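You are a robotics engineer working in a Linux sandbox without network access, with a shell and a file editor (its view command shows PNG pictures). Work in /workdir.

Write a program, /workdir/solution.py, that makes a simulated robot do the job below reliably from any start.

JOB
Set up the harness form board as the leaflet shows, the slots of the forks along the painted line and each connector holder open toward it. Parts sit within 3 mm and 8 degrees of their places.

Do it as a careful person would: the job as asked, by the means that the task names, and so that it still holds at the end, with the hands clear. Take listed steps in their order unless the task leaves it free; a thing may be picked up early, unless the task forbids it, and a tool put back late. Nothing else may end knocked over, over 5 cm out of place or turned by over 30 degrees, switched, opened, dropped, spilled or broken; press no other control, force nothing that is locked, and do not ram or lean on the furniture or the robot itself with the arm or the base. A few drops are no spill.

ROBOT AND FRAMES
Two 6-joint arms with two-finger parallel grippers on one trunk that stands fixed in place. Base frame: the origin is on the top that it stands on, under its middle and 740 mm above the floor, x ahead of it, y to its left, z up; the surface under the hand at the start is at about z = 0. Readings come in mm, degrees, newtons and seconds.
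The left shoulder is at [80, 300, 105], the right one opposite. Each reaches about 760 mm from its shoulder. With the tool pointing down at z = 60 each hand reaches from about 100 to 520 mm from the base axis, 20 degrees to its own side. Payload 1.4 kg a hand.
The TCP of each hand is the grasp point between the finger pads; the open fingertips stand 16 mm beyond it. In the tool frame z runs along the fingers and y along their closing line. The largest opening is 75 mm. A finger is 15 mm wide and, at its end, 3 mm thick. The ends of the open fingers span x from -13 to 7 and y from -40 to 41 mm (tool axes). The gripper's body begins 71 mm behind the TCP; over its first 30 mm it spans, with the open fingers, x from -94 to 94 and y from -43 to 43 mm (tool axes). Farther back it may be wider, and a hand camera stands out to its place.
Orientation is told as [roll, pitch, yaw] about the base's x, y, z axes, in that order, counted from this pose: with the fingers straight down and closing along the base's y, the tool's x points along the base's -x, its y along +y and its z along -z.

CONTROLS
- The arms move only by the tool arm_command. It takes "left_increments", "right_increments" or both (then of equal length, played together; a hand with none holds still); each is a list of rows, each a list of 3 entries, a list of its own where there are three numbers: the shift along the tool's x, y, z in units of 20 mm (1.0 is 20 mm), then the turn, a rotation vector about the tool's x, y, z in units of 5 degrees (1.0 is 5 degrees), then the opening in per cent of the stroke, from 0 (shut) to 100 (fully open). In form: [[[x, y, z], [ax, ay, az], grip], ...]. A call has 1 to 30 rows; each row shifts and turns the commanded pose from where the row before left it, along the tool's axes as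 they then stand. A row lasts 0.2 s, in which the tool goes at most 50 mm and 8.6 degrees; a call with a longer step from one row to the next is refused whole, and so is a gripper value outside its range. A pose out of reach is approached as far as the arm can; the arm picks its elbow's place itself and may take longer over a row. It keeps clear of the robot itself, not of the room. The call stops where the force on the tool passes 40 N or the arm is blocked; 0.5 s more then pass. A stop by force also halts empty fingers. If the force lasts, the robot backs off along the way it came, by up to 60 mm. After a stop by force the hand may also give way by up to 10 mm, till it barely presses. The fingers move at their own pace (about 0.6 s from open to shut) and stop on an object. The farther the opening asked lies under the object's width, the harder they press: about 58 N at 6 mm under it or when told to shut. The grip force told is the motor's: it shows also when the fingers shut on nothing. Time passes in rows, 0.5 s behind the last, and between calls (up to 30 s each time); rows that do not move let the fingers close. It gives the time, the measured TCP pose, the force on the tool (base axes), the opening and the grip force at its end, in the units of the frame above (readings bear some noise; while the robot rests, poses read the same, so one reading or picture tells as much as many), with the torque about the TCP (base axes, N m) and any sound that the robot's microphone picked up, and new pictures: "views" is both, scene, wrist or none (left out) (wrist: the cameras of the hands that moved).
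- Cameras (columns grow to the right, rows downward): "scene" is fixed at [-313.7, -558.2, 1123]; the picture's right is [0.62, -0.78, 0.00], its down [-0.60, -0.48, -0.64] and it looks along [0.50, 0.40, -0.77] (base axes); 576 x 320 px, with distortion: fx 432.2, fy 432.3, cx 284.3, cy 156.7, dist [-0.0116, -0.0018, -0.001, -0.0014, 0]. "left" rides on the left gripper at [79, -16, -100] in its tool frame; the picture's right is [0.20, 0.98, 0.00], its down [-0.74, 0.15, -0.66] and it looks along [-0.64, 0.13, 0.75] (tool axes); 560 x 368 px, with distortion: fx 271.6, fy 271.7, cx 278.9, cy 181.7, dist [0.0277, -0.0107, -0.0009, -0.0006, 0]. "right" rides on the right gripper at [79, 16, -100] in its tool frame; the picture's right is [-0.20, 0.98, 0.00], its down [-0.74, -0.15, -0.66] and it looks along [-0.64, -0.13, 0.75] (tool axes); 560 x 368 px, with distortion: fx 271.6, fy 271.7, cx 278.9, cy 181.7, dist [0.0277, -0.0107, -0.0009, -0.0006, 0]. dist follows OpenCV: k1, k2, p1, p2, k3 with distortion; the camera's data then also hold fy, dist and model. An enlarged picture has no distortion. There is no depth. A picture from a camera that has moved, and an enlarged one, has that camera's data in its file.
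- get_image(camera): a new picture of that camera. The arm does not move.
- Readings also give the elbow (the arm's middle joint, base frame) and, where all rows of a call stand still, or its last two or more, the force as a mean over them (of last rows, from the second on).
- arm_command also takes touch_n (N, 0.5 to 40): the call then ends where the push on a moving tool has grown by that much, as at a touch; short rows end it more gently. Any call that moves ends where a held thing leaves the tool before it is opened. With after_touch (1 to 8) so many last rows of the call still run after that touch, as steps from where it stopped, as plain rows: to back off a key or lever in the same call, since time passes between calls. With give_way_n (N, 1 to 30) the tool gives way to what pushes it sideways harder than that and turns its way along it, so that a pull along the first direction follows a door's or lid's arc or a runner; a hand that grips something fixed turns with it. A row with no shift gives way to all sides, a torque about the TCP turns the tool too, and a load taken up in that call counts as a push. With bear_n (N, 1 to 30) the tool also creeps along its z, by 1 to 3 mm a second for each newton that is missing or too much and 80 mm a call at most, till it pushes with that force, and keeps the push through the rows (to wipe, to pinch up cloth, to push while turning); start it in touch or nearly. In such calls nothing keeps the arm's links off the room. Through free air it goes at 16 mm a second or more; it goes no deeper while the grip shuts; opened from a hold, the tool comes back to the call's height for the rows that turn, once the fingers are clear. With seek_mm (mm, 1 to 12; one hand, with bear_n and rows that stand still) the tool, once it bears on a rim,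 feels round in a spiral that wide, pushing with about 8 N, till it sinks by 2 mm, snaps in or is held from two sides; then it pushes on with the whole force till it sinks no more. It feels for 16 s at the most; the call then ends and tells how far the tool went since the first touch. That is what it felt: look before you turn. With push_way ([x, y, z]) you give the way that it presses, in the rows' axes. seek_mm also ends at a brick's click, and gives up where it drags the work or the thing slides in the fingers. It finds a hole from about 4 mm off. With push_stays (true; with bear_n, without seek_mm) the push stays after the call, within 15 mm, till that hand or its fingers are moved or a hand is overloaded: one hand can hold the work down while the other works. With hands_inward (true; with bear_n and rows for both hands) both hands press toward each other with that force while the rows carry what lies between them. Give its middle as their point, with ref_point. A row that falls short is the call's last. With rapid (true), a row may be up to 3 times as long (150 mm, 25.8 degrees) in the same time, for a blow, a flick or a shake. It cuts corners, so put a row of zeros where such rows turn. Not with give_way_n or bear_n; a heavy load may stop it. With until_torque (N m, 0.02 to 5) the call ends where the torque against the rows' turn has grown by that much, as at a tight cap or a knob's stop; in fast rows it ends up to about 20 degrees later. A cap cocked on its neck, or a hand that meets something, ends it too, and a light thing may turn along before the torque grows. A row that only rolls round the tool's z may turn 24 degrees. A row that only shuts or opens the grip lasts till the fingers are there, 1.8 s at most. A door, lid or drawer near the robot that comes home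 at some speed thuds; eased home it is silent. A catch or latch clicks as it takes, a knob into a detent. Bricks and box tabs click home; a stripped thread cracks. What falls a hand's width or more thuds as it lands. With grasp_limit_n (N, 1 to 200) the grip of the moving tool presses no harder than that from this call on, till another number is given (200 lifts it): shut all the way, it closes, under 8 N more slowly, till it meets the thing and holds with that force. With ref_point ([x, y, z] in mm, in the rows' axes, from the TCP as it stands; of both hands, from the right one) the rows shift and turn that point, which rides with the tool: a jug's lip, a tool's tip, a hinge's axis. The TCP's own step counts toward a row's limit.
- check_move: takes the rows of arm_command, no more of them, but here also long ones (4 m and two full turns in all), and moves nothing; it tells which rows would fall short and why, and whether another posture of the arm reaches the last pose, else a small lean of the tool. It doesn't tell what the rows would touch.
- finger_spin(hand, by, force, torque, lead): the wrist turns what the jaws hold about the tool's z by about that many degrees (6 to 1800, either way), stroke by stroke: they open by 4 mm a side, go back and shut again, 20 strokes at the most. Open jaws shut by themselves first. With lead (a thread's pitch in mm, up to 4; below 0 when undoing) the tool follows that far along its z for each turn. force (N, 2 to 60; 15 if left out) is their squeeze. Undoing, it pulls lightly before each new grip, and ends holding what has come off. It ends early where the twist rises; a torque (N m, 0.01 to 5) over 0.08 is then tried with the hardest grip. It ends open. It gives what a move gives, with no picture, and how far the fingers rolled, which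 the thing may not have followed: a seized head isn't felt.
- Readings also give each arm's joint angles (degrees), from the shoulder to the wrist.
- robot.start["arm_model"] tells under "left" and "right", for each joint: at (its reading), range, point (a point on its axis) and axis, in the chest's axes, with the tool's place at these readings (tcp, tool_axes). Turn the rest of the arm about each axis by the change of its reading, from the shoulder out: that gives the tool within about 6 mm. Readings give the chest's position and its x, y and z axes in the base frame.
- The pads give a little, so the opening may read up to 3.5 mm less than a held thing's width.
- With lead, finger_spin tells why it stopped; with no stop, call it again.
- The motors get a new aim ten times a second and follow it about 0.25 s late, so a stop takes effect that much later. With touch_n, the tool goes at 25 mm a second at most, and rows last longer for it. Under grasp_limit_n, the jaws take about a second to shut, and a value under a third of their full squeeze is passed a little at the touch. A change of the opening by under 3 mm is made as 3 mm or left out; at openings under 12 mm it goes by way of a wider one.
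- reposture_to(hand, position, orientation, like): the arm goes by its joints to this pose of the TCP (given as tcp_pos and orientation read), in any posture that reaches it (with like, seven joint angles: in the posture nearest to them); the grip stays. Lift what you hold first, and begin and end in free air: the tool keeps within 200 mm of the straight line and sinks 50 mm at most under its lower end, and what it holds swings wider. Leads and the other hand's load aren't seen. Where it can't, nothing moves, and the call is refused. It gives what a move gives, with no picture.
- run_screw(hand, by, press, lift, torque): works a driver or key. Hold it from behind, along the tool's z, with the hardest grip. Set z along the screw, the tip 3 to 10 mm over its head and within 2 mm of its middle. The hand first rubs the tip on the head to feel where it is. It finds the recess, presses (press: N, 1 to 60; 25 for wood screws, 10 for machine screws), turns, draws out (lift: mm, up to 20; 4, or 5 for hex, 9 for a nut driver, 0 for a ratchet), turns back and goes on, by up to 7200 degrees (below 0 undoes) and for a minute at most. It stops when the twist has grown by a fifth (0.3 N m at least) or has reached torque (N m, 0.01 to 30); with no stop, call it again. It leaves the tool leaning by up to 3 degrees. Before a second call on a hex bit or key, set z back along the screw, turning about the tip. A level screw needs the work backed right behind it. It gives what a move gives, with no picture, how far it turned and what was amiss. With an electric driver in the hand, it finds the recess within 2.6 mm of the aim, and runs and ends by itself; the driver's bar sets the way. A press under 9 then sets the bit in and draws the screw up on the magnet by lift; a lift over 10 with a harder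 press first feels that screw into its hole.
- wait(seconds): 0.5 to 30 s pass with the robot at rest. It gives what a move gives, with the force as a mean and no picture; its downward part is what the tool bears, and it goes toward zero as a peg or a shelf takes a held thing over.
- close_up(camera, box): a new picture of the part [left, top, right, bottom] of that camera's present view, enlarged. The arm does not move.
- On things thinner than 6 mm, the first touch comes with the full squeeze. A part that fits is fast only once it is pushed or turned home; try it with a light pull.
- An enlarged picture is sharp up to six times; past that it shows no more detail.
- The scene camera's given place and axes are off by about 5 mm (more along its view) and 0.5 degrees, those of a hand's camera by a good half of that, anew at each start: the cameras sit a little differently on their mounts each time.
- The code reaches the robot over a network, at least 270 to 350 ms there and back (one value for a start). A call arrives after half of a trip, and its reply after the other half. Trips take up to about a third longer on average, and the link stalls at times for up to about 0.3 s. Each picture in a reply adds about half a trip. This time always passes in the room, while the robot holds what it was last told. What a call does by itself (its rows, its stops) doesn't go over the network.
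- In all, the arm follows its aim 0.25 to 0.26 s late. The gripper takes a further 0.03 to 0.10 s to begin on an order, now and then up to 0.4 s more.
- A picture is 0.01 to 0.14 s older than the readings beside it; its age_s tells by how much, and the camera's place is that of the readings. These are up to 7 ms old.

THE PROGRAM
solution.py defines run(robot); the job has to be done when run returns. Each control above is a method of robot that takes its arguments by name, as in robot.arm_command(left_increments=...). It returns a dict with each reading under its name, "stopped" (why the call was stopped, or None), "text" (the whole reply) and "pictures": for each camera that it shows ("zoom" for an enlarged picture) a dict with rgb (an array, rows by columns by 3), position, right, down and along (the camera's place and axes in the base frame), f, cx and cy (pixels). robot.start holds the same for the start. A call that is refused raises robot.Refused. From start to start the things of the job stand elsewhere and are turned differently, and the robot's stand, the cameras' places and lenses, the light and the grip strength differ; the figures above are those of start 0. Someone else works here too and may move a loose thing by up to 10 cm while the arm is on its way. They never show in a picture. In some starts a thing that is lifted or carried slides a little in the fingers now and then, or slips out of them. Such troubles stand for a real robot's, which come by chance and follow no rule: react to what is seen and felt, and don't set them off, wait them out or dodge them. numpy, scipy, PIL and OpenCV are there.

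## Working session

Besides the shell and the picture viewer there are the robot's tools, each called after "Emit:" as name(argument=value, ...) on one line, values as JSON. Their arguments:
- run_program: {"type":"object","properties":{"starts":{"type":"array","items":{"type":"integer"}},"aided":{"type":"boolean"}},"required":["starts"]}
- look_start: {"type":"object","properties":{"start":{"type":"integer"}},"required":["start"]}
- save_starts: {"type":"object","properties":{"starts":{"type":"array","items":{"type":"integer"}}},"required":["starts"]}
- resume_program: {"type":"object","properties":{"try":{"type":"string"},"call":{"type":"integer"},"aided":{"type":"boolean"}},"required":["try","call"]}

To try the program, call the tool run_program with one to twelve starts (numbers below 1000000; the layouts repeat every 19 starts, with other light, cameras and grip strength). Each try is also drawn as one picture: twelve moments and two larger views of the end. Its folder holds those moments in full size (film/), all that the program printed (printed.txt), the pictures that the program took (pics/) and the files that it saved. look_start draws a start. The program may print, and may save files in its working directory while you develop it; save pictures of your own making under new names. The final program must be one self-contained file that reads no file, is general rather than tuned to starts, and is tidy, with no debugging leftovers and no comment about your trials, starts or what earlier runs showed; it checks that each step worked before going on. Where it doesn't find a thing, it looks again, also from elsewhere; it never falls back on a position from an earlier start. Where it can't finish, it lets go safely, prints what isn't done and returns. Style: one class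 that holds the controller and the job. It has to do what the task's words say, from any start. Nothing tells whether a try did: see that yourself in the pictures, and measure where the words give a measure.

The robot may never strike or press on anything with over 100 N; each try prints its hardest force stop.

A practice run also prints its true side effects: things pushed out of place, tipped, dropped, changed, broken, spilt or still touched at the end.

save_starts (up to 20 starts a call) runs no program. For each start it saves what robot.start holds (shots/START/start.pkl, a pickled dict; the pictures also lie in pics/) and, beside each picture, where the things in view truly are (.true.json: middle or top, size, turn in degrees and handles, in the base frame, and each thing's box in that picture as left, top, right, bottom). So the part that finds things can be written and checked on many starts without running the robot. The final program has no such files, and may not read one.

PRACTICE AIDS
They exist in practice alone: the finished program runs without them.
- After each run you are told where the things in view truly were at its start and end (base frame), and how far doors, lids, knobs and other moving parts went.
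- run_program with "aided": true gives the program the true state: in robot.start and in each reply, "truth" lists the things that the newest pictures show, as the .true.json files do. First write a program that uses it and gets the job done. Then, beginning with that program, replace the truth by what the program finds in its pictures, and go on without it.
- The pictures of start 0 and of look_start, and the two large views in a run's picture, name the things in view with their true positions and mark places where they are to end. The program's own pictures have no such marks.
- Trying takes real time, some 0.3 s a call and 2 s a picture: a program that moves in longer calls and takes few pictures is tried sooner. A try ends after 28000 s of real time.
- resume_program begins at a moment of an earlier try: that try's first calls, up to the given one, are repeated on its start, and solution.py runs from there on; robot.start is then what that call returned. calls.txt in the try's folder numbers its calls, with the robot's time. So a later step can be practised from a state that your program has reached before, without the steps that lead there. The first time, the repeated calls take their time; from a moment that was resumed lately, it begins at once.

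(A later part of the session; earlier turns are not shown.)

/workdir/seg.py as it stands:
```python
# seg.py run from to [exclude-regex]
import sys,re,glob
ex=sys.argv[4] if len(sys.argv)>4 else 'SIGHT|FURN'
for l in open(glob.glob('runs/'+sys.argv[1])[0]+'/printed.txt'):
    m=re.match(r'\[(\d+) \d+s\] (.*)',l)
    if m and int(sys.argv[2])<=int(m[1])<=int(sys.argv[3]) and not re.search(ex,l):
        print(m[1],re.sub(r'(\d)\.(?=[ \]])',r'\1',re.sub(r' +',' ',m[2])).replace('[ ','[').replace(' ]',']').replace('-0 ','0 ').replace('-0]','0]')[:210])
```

View /workdir/tmp/m.png

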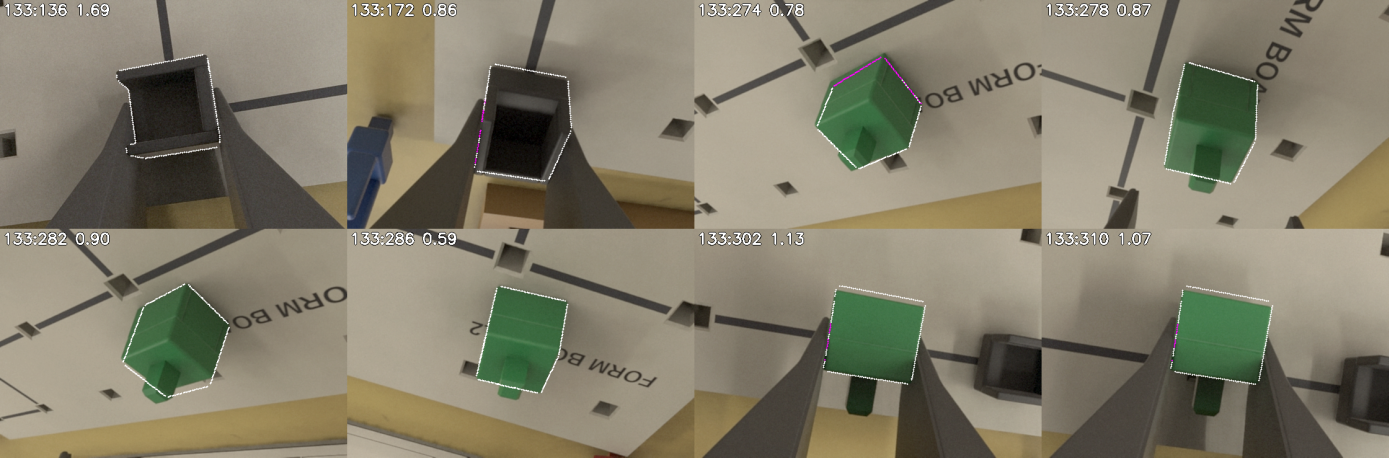

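```bash
cd /workdir && python seg.py 024_start142 111 146 'SIGHT|FURN|FINGERS' | cut -c1-200;  python seg.py 024_start142 579 618 'SIGHT|FURN|glide True|FINGERS|BLOB' | cut -c1-200; python seg.py 024_start149 322 390 'SIGHT|FURN|glide|BLOB|FINGERS' | cut -c1-180; ls runs/024_start142/id_01[1-4]* | tr '\n' ' '
```

```text
111 ID black at [-69.5 -156.3 26.7] tilt 0.7 yaw 89.8 | err [0 0.4 -0.3] dtilt 0.7 dyaw 0.3 doubt 0.26 lead 0.25 0 dist 185 0.6s
111 NEXT green 0.2s ('green at [-156.2 -224.8 21.3] tilt 0.0 yaw -56.2 | err [1.2 0.6 -0.7] dtilt 0.0 dyaw 0.3', array([70., -156]))
111 PLAN green 0.2s 64 ['right lean 30 close 180 tip [1 0 32] -> [70 -156 5] up']
112 CHECK right hand would fall short: row 28 (row 28: the arm would meet the robot's body; short by 3.0 mm and 0.0 degrees; no clear posture reaches the last pose from here; it does with the tool tur
112 PLAN green 0.1s None None
112 NEXT green 0.5s None
112 NUDGE ('green',) {'by_dragging': False}
112 INSPECT [-156 -225 21] 0
115 BLOB right blue [138 -135 22] True
116 ID blue at [171.2 -131.9 7.1] tilt 90.1 yaw 95.4 up [1 0.03 0] | err [0 -0.1 -0.9] dtilt 0.1 doubt 0.42 lead 0.25 0 dist 480 0.2s
116 LOSE blue [187 -207 30]
117 ID green at [-156.3 -225.7 21.2] tilt 1.7 yaw -56.3 | err [1.1 -0.3 -0.8] dtilt 1.7 dyaw 0.3 doubt 0.22 lead 0.25 0 dist 269 0.3s
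117 NEXT green 0.2s ('green at [-156.3 -225.7 21.3] tilt 0.0 yaw -56.3 | err [1.1 -0.3 -0.7] dtilt 0.0 dyaw 0.3', array([70., -156]))
117 PLAN green 0.2s 65 ['right lean 30 close 180 tip [1 0 32] -> [70 -156 5] up']
121 ID green at [-156.7 -225.4 22.9] tilt 0.4 yaw -56.4 | err [0.7 0 0.9] dtilt 0.4 dyaw 0.1 doubt 0.20 lead 0.25 0 dist 197 0.3s
121 PLAN green 0.2s 62 ['right lean 30 close 180 tip [6 0 23] -> [70 -156 5] up']
123 glide True miss [0 0.4 1.7] [0.1 0 -0.1] F [-0.9 0.1 2.7] op 39.2 
124 REPLY ["right hand out of reach, approached as far as the arm can: row 1 (row 1: the arm would meet the robot's body; short by 7.0 mm and 0.0 degrees)"]
124 glide False miss [0 0.4 13.7] [0.1 0 -0.1] F [-0.6 -0.7 1.6] op 39.2 
126 glide True miss [0.1 0.2 1.5] [0 0 0.2] F [-0.3 -3 1] op 39.2 
127 TAKE None []
127 NEXT green 0.7s ('blue at [169.6 -132 7.9] tilt 90.0 yaw -175.2 up [1 0 0] | err [-1.6 -0.2 -0.1] dtilt -0.0', array([-70., 156]))
127 PLAN blue 0.3s 134 ['right lean -105 close 180 tip [-1 0 28] -> [-67 12 28] bed']
130 BLOB right blue [195 -211 24] True
131 ID blue at [190 -206.8 29.4] tilt 0.9 yaw -26.8 | err [-0.4 0.4 -1.6] dtilt 0.9 dyaw -0.2 doubt 0.32 lead 0.25 0 dist 203 0.2s
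131 LOSE blue [170 -132 8]
132 ID blue at [170.2 -131.6 7] tilt 90.6 yaw 60.4 up [1 0.01 -0.01] | err [-1 0.1 -1] dtilt 0.6 doubt 0.40 lead 0.25 0 dist 182 0.2s
132 PLAN blue 0.0s None None
132 NEXT green 0.4s None
132 NUDGE ('green',) {'by_dragging': True}
135 glide True miss [-1.5 -0.3 1.3] [-0.2 0.4 -0.2] F [0.8 0.1 2.6] op 0.0 
136 glide True miss [0.3 0.3 -0.1] [-0.2 0.3 -0.4] F [-0.7 0.1 1.6] op 0.0 
138 glide True miss [1.9 1.6 -1.5] [0.1 -0.1 -0.2] F [0.2 -1.5 -3] op 0.0 
139 INSPECT [-157 -205 21] 0
142 BLOB right blue [125 -135 23] True
143 ID blue at [168.6 -131.7 8.5] tilt 89.7 yaw -117.8 up [1 -0.01 0.01] | err [-2.6 0.1 0.5] dtilt -0.3 doubt 0.47 lead 0.25 0 dist 446 1.4s
143 LOSE blue [189 -206 30]
144 ID green at [-162.5 -195.6 16.4] tilt 90.4 yaw 104.7 up [1 0 -0.01] | err [-0.3 0.1 0.4] dtilt 0.4 doubt 0.15 lead 0.25 0 dist 221 0.3s
144 NEXT green 0.2s ('green at [-162.1 -195.7 15.8] tilt 90.0 yaw -165.5 up [1 0 0] | err [0.1 0 -0.2] dtilt 0.0', array([70., -156]))
144 PLAN green 0.2s 98 ['right lean -55 close 180 tip [-9 0 27] -> [-70 -78 5] up']
579 ID blue at [-179.1 40.5 8] tilt 90.6 yaw 87.0 up [1 0 -0.01] | err [0.7 -0.2 0] dtilt 0.6 doubt 0.41 lead 0.25 0 dist 180 0.3s
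579 NEXT blue 0.2s ('blue at [-179.1 40.6 7.9] tilt 90.0 yaw -1.9 up [1 0 0] | err [0.7 -0.2 -0.1] dtilt 0.0', array([0., 78]))
579 PLAN blue 0.3s 83 ['left lean 40 close 0 tip [-1 0 41] -> [0 78 5] up']
585 ID blue at [-178.9 40.4 8.5] tilt 90.1 yaw -20.3 up [0.7 -0.72 0] | err [0.9 -0.3 0.5] dtilt 0.1 doubt 5.01 lead -4.21 0 dist 186 1.3s
585 LOSE blue [-179 41 8]
585 INSPECT [-179 41 8] 0
589 ID blue at [-215.3 -25.2 7] tilt 90.2 yaw 130.9 up [1 0.01 0] | err [0.5 -1.2 -1] dtilt 0.2 doubt 0.42 lead 0.25 0 dist 255 0.3s
589 NEXT blue 0.3s ('blue at [-214.8 -23.8 7.9] tilt 90.0 yaw -139.2 up [1 0 0] | err [1 0.2 -0.1] dtilt -0.0', array([0., 78]))
589 PLAN blue 0.3s 82 ['left lean 45 close 0 tip [-1 0 41] -> [0 78 5] up']
593 ID blue at [-215.2 -24.9 7.4] tilt 90.0 yaw 146.3 up [1 0 0] | err [0.6 -0.9 -0.6] dtilt 0.0 doubt 0.28 lead 0.25 0 dist 188 0.3s
593 PLAN blue 0.3s 81 ['left lean 45 close 0 tip [-1 0 41] -> [0 78 5] up']
600 TAKE None ['left']
605 HELD blue change [0.9 -0.1 -0.4 0 0 -0.1] doubt 0.56 lead 0.24 0 0.3s blue at [-0.2 78.8 65.3] tilt 0.5 yaw 89.8 | err [-0.6 -0.2 0.3] dtilt -0.5 dyaw 0.3
608 PRESS (7,) {'rows': 10} -> 16.2 moved [-0.52 -1.06 -6.46] [-1.4 0.7 -0.1] F [1.3 8.1 7.6]
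609 PRESS (6, 6) {} -> 15.4 moved [3.96 0.68 -0.94] [0.5 4.8 -1.1] F [-11.5 -1.6 6.6]
610 REPLY ['left hand out of reach, approached as far as the arm can: row 4 (row 4: joint 6 at its end (1 is at the shoulder); short by 0.0 mm and 1.0 degrees)']
610 PRESS (6, -12) {} -> 8.8 moved [-5.67 0.35 -6.53] [-1 -6.7 3.4] F [3.6 6 14.4]
611 PRESS (10,) {'rows': 6} -> 9.0 moved [0.1 0.28 0.17] [-0.1 -0.1 0.1] F [2.5 4.7 13.7]
613 ID yellow at [-69.2 78.2 35.8] tilt 1.0 yaw -0.9 | err [0.6 -0.1 -0.2] dtilt 1.0 dyaw -2.4 doubt 0.10 lead 0.24 0 dist 178 0.4s
614 HELD blue change [-1.5 -0.1 -0.1 0 1.3 0.1] doubt 0.94 lead -0.14 0 0.2s blue at [-0.1 77.3 40.5] tilt 3.9 yaw 92.0 | err [0.3 -0.6 0.5] dtilt 2.9 dyaw -0.5
614 INSERT True ['left']
617 RELEASE None []
322 ID yellow at [-70.3 77.7 35.3] tilt 2.5 yaw 179.5 | err [0 -0.4 -0.7] dtilt 2.5 dyaw -0.2 doubt 0.22 lead 0.24 0 dist 180 0.3s
322 NEXT yellow 0.3s None
322 NUDGE ('yellow',) {'by_dragging': False}
322 INSPECT [-41 -128 31] 0
328 ID yellow at [-41.3 -129.4 32.3] tilt 88.7 yaw 2.8 up [0.21 0.98 0.02] | err [-0.3 -1 1.3] dtilt -2.3 doubt 0.34 lead 0.25 0 dist 212 0.4s
328 NEXT yellow 0.3s None
328 NUDGE ('yellow',) {'by_dragging': True}
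335 INSPECT [-22 -133 31] 0
339 ID yellow at [-32.9 -129.2 32] tilt 89.3 yaw 3.4 up [0.83 0.56 0.01] | err [0.1 -1 1] dtilt -1.7 doubt 0.42 lead 0.06 0 dist 226 0.3s
339 NEXT yellow 0.6s ('yellow at [-32.7 -128 30.9] tilt 90.0 yaw 2.4 up [0.83 0.56 0] | err [0.3 0.2 -0.1] dtilt -1.0', array([70., -78]))
339 PLAN yellow 0.6s 100 ['right lean -55 close -146 tip [-3 -2 55] -> [-70 -78 5] up']
343 ID yellow at [-32.8 -128.2 30.5] tilt 90.9 yaw 1.1 up [0.84 0.55 -0.02] | err [0.1 0 -0.5] dtilt -0.1 doubt 0.40 lead 0.20 0 dist 193 0.4s
343 PLAN yellow 0.7s 101 ['right lean -55 close -147 tip [-3 -2 55] -> [70 78 5] up']
350 TAKE None ['right']
354 HELD yellow change [0.8 2 -0.8 1.9 -0.4 -5.9] doubt 0.43 lead 0.25 0 0.1s yellow at [67.9 77.2 67.8] tilt 1.8 yaw 173.7 | err [0.5 -1.2 -1.2] dtilt 0.8 dyaw -5.1
359 PRESS (7,) {'rows': 10} -> 14.7 moved [4.04 2.42 -9.78] [1.4 -1.5 -0.5] F [-0.7 -1.8 6.7]
360 PRESS (6, 10) {} -> 7.0 moved [-1.99 1.66 -7.72] [-1.3 -0.7 -8.3] F [-4.1 -8.9 3.1]
361 PRESS (10,) {'rows': 6} -> 4.8 moved [2.41 0.5 -2.42] [0.4 -0.9 -0.8] F [-4.1 -7.1 9.9]
363 HELD yellow change [1.5 2.9 -0.2 2.5 -0.8 0] doubt 0.61 lead 0.19 0 0.3s yellow at [75.9 79.7 34.9] tilt 3.1 yaw 170.5 | err [3.3 -0.4 -4.1] dtilt -4.9 dyaw -9.2
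363 INSERT False ['right']
364 PLAN yellow 0.2s 54 ['right lean -59 close -177 tip [-5 0 57] -> [70 -78 5] up']
368 HELD yellow change [-2.8 -1.8 0.3 -1.7 1.7 -0.8] doubt 0.41 lead 0.25 0 0.3s yellow at [67.9 -79.4 66] tilt 0.8 yaw -179.7 | err [-0.1 -1.2 -1] dtilt -2.2 dyaw 29.6
371 PRESS (7,) {'rows': 10} -> 17.3 moved [4.72 -1.2 -5.49] [0.3 -1.9 -1.3] F [-2.1 -1.3 7.9]
372 PRESS (6, 10) {} -> 16.5 moved [2.01 1.55 -1.06] [-0.3 -1 -10] F [-3.1 -6.3 7.1]
373 PRESS (6, -20) {} -> 15.5 moved [2.65 -1.21 -1.1] [1.1 -0.4 19.4] F [1.1 1.7 6]
374 PRESS (6, 10) {} -> 14.7 moved [1.23 1.39 -1.1] [-0.1 -1.1 -9.9] F [-2 -6 6.3]
376 HELD yellow change [0.4 1 -0.1 0.6 -0.5 24.9] doubt 0.70 lead 0.10 0 0.3s yellow at [81.4 -77.8 44.9] tilt 4.2 yaw -157.0 | err [6.3 0.1 -3.1] dtilt -7.8
376 INSERT False ['right']
377 PLAN yellow 0.5s 90 ['right lean -57 close 123 tip [-2 4 56] -> [0 78 5] up']
381 HELD yellow change [-1.4 -1.2 0.7 -1.1 1.2 1] doubt 0.35 lead 0.25 0 0.1s yellow at [-13.6 75.8 60.5] tilt 3.8 yaw -88.1 | err [-0.4 -0.1 -0.5] dtilt 0.8 dyaw 2.1
384 PRESS (7,) {'rows': 10} -> 3.4 moved [3.88 1.26 -18.99] [0.6 -1.3 -0.4] F [-2.4 -2.7 7.5]
386 HELD yellow change [0.7 -0.8 0.2 -0.7 -0.7 0.3] doubt 0.36 lead 0.25 0 0.1s yellow at [1.4 77.7 34.1] tilt 0.5 yaw -90.3 | err [1.2 -0.9 -1.9] dtilt 0.5 dyaw 2.0
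386 INSERT True ['right']
389 RELEASE None []
runs/024_start142/id_0111.pkz runs/024_start142/id_0116.pkz runs/024_start142/id_0117.pkz runs/024_start142/id_0121.pkz runs/024_start142/id_0131.pkz runs/024_start142/id_0132.pkz runs/024_start142/id_0143.pkz runs/024_start142/id_0144.pkz runs/024_start142/id_0148.pkz 
```

```bash
cd /workdir && python seg.py 024_start142 0 90 'SIGHT|FURN|FINGERS|BLOB|yellow|red|green|black' | cut -c1-200; grep "LOSE blue" runs/024_start142/printed.txt; echo; grep -h " ID " runs/02[14]_*/printed.txt runs/019_*/printed.txt | python -c "
import sys,re,numpy as np
for l in sys.stdin:
    m=re.search(r'err \[(.*?)\].*doubt ([\d.]+)',l)
    if m and float(m[2])<.8 and np.linalg.norm(np.array(m[1].split(),float))>15: print(re.sub(' +',' ',l)[:200].strip())
"
```

```text
45 INSPECT [120 41 23] 0
50 ID blue at [127.8 254.3 24.6] tilt 41.3 yaw -100.5 up [0.66 -0.07 0.75] | err [-2.7 -8.9 -6.4] dtilt 41.3 dyaw 14.0 doubt 0.67 lead 0.13 0 dist 377 1.6s
51 ID blue at [192.7 296.9 23.4] tilt 43.9 yaw 112.0 up [-0.56 0.41 0.72] | err [-4 -9.8 -7.6] dtilt 43.9 dyaw 84.6 doubt 0.72 lead 0.04 0 dist 433 1.4s
54 INSPECT [-145 329 21] 0
60 INSPECT [-210 164 25] 0
64 INSPECT [119 391 23] 0
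69 ID blue at [203 308.7 27.2] tilt 1.7 yaw 10.6 | err [6.3 2.1 -3.8] dtilt 1.7 dyaw -16.9 doubt 0.69 lead 0.11 0 dist 231 1.4s
70 ID blue at [207 310.1 27.6] tilt 127.8 yaw 83.2 up [-0.04 0.79 -0.61] | err [10.3 3.4 -3.4] dtilt 127.8 dyaw 55.7 doubt 1.93 lead -1.13 0 dist 317 1.2s
70 INSPECT [280 308 21] 0
79 INSPECT [171 -265 22] 0
86 ID blue at [190 -206.8 27] tilt 0.4 yaw -24.7 | err [-0.5 0.4 -4] dtilt 0.4 dyaw 1.8 doubt 0.30 lead 0.25 0 dist 232 0.3s
[116 192s] LOSE blue [ 187. -207.   30.]
[131 219s] LOSE blue [ 170. -132.    8.]
[143 240s] LOSE blue [ 189. -206.   30.]
[187 315s] LOSE blue [191. 293.  25.]
[585 972s] LOSE blue [-179.   41.    8.]

[591 953s] ID blue at [210.8 328.4 35.1] tilt 0.7 yaw 30.9 | err [ 9.4 23.3 4.1] dtilt 0.7 dyaw 3.9 doubt 0.45 lead 0.25 [0. 0.97 0.52] dist 186 1.4s
[595 958s] ID blue at [212.6 331.6 34. ] tilt 0.6 yaw 32.5 | err [11.2 26.5 3. ] dtilt 0.6 dyaw 5.5 doubt 0.41 lead 0.25 [0. 0.97 0.6 ] dist 188 0.3s
[623 998s] ID blue at [225.6 299.6 14.9] tilt 87.0 yaw 12.1 up [-0.01 1. 0.05] | err [ 2.3 15.7 0.9] dtilt 2.0 doubt 0.53 lead 0.25 [0.01 0.93 0.97] dist 190 1.6s
[629 1010s] ID blue at [235.7 300.1 12.7] tilt 88.1 yaw 15.6 up [0.02 1. 0.03] | err [12.4 16.2 -1.3] dtilt 3.1 doubt 0.50 lead 0.25 [0.02 0.67 0.24] dist 181 1.4s
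[634 1025s] ID blue at [228.7 304.3 14.3] tilt 87.4 yaw 12.7 up [0.01 1. 0.04] | err [ 5.4 20.3 0.3] dtilt 2.4 doubt 0.59 lead 0.21 [0.01 0.77 0.79] dist 193 1.5s
[85 140s] ID yellow at [ 218.5 -287.2 22.5] tilt 43.4 yaw 150.3 up [ 0.68 -0.07 0.73] | err [ 18.1 -10.6 -8.5] dtilt 43.4 dyaw -32.1 doubt 0.60 lead 0.06 [0.01 0.65 0.2 ] dist 464 2.8s
[50 90s] ID green at [ 153.1 -111.2 15.3] tilt 67.3 yaw 117.1 up [ 0.01 -0.92 0.39] | err [ 9.8 11.9 -0.7] dtilt 14.3 doubt 0.78 lead 0.02 [0.02 0.61 0.5 ] dist 400 3.6s
[108 192s] ID green at [ 129.7 -127.9 23.8] tilt 125.5 yaw -63.7 up [-0. -0.81 -0.58] | err [-13.6 -4.8 7.8] dtilt 72.5 doubt 0.48 lead 0.00 [0. 0.97 0.87] dist 176 2.9s
[112 200s] ID green at [ 129.7 -127.8 23.1] tilt 127.0 yaw -63.7 up [-0. -0.8 -0.6] | err [-13.6 -4.8 7.1] dtilt 74.0 doubt 0.39 lead 0.01 [0. 0.99 0.67] dist 183 0.8s
[131 229s] ID green at [ 59.2 122.7 34.1] tilt 89.9 yaw -33.9 up [-0. -1. 0.] | err [ -8.5 -13.6 -0.9] dtilt -0.1 doubt 0.27 lead 0.02 [0. 1. 0.66] dist 169 0.4s
[274 456s] ID green at [30.5 89.6 22.4] tilt 1.2 yaw 99.0 | err [ 4.3 -2.5 -19.6] dtilt -178.8 doubt 0.78 lead 0.02 0 dist 225 3.0s
[132 202s] ID red at [-69.5 426.8 15.3] tilt 90.5 yaw -151.6 up [-1. 0. -0.01] | err [-12.5 -9.2 -0.7] dtilt 0.5 doubt 0.62 lead 0.25 [0.03 0.67 0.37] dist 189 2.0s
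[381 622s] ID blue at [ -91.7 -373.2 30.6] tilt 0.2 yaw 83.2 | err [-22.4 -1.6 -0.4] dtilt 0.2 dyaw -1.8 doubt 0.20 lead 0.25 [0. 0.96 0.41] dist 192 0.6s
[459 740s] ID blue at [ 234. -383. 6.2] tilt 89.3 yaw -118.2 up [ 1. -0.03 0.01] | err [-22.2 -11.4 -1.8] dtilt -0.7 doubt 0.32 lead 0.25 [0. 0.84 0.24] dist 186 0.2s
[503 809s] ID blue at [-70.5 -78.4 36.1] tilt 0.4 yaw -88.2 | err [-14.8 -2.9 0.1] dtilt 0.4 dyaw -0.2 doubt 0.61 lead 0.25 [0. 0.74 0.89] dist 143 1.1s
[518 822s] ID black at [ -70.4 -156.1 27. ] tilt 0.7 yaw 89.6 | err [-15.8 -2.6 0. ] dtilt 0.7 dyaw -1.4 doubt 0.19 lead 0.25 [0.02 0.99 0.21] dist 223 0.3s
[523 829s] ID green at [ 69.5 -155.9 26.9] tilt 0.2 yaw 90.1 | err [-15.8 -6.7 -0.1] dtilt 0.2 dyaw -1.9 doubt 0.43 lead 0.25 [0.05 0.84 0.23] dist 221 0.3s
[531 840s] ID yellow at [ 69.6 -78.4 35.1] tilt 2.0 yaw -0.2 | err [-13.7 -6.2 -0.9] dtilt 2.0 dyaw -3.2 doubt 0.20 lead 0.01 [0. 0.98 0.41] dist 287 0.3s
[599 929s] ID yellow at [ 70.2 -77.7 34.9] tilt 2.1 yaw 179.4 | err [-14. -6.5 -1.1] dtilt 2.1 dyaw -2.6 doubt 0.55 lead 0.01 [0.05 0.82 0.39] dist 307 1.0s
[607 941s] ID yellow at [ 69.8 -77.7 35.3] tilt 1.1 yaw 0.5 | err [-14.4 -6.6 -0.7] dtilt 1.1 dyaw -1.5 doubt 0.44 lead 0.01 [0.03 0.82 0.34] dist 222 0.3s
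[619 956s] ID yellow at [ 69.7 -78.1 35. ] tilt 2.4 yaw 89.4 | err [-13.6 -7. -1. ] dtilt 2.4 dyaw -2.6 doubt 0.78 lead 0.02 [0.11 0.81 0.3 ] dist 329 1.0s
[644 991s] ID yellow at [ 69.4 -77. 34. ] tilt 1.1 yaw 90.4 | err [-13.8 -5.8 -2. ] dtilt 1.1 dyaw -1.6 doubt 0.11 lead 0.01 [0. 0.97 0.18] dist 270 0.3s
```

```bash
cd /workdir && wc -l src/*.py && cat ed.py && cat build.py
```

```text
   42 src/10_head.py
  228 src/20_geom.py
  282 src/30_vision.py
  194 src/40_parts.py
   49 src/45_grips.py
  649 src/50_job.py
  473 src/60_work.py
    2 src/80_run.py
 1919 total
import re
def sub(f,a,b):
    f='/workdir/'+f; s=open(f).read(); assert s.count(a)==1,(s.count(a),a); open(f,'w').write(s.replace(a,b))
def func(f,name,new):
    """replace a def (method or function) by new text"""
    f='/workdir/'+f; L=open(f).read().split('\n')
    i=[k for k,l in enumerate(L) if re.match(rf'(    )?def {name}\(',l)]; assert len(i)==1,(name,i); i=i[0]
    ind=len(L[i])-len(L[i].lstrip()); j=i+1
    while j<len(L) and (not L[j].strip() or len(L[j])-len(L[j].lstrip())>ind): j+=1
    while not L[j-1].strip(): j-=1
    if L[i-1].strip().startswith('@'): i-=1
    L[i:j+(0 if new else 1+(ind==0))]=new.strip('\n').split('\n') if new else []; open(f,'w').write('\n'.join(L))
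H,G,V,P,J,K='src/10_head.py','src/20_geom.py','src/30_vision.py','src/40_parts.py','src/50_job.py','src/60_work.py'
import glob,sys
body='\n\n'.join(open(f).read() for f in sorted(glob.glob('/workdir/src/[1-8]*.py'))).replace('\n\n\n    #','\n\n    #')
open('/workdir/core.py','w').write(body)
if len(sys.argv)>1 and sys.argv[1]=='final': open('/workdir/solution.py','w').write(body)
elif len(sys.argv)>1: open('/workdir/solution.py','w').write(body+'\n\n'+open('/workdir/devwrap.py').read()+('\n\n'+open(sys.argv[1]).read() if sys.argv[1]!='dev' else ''))
```

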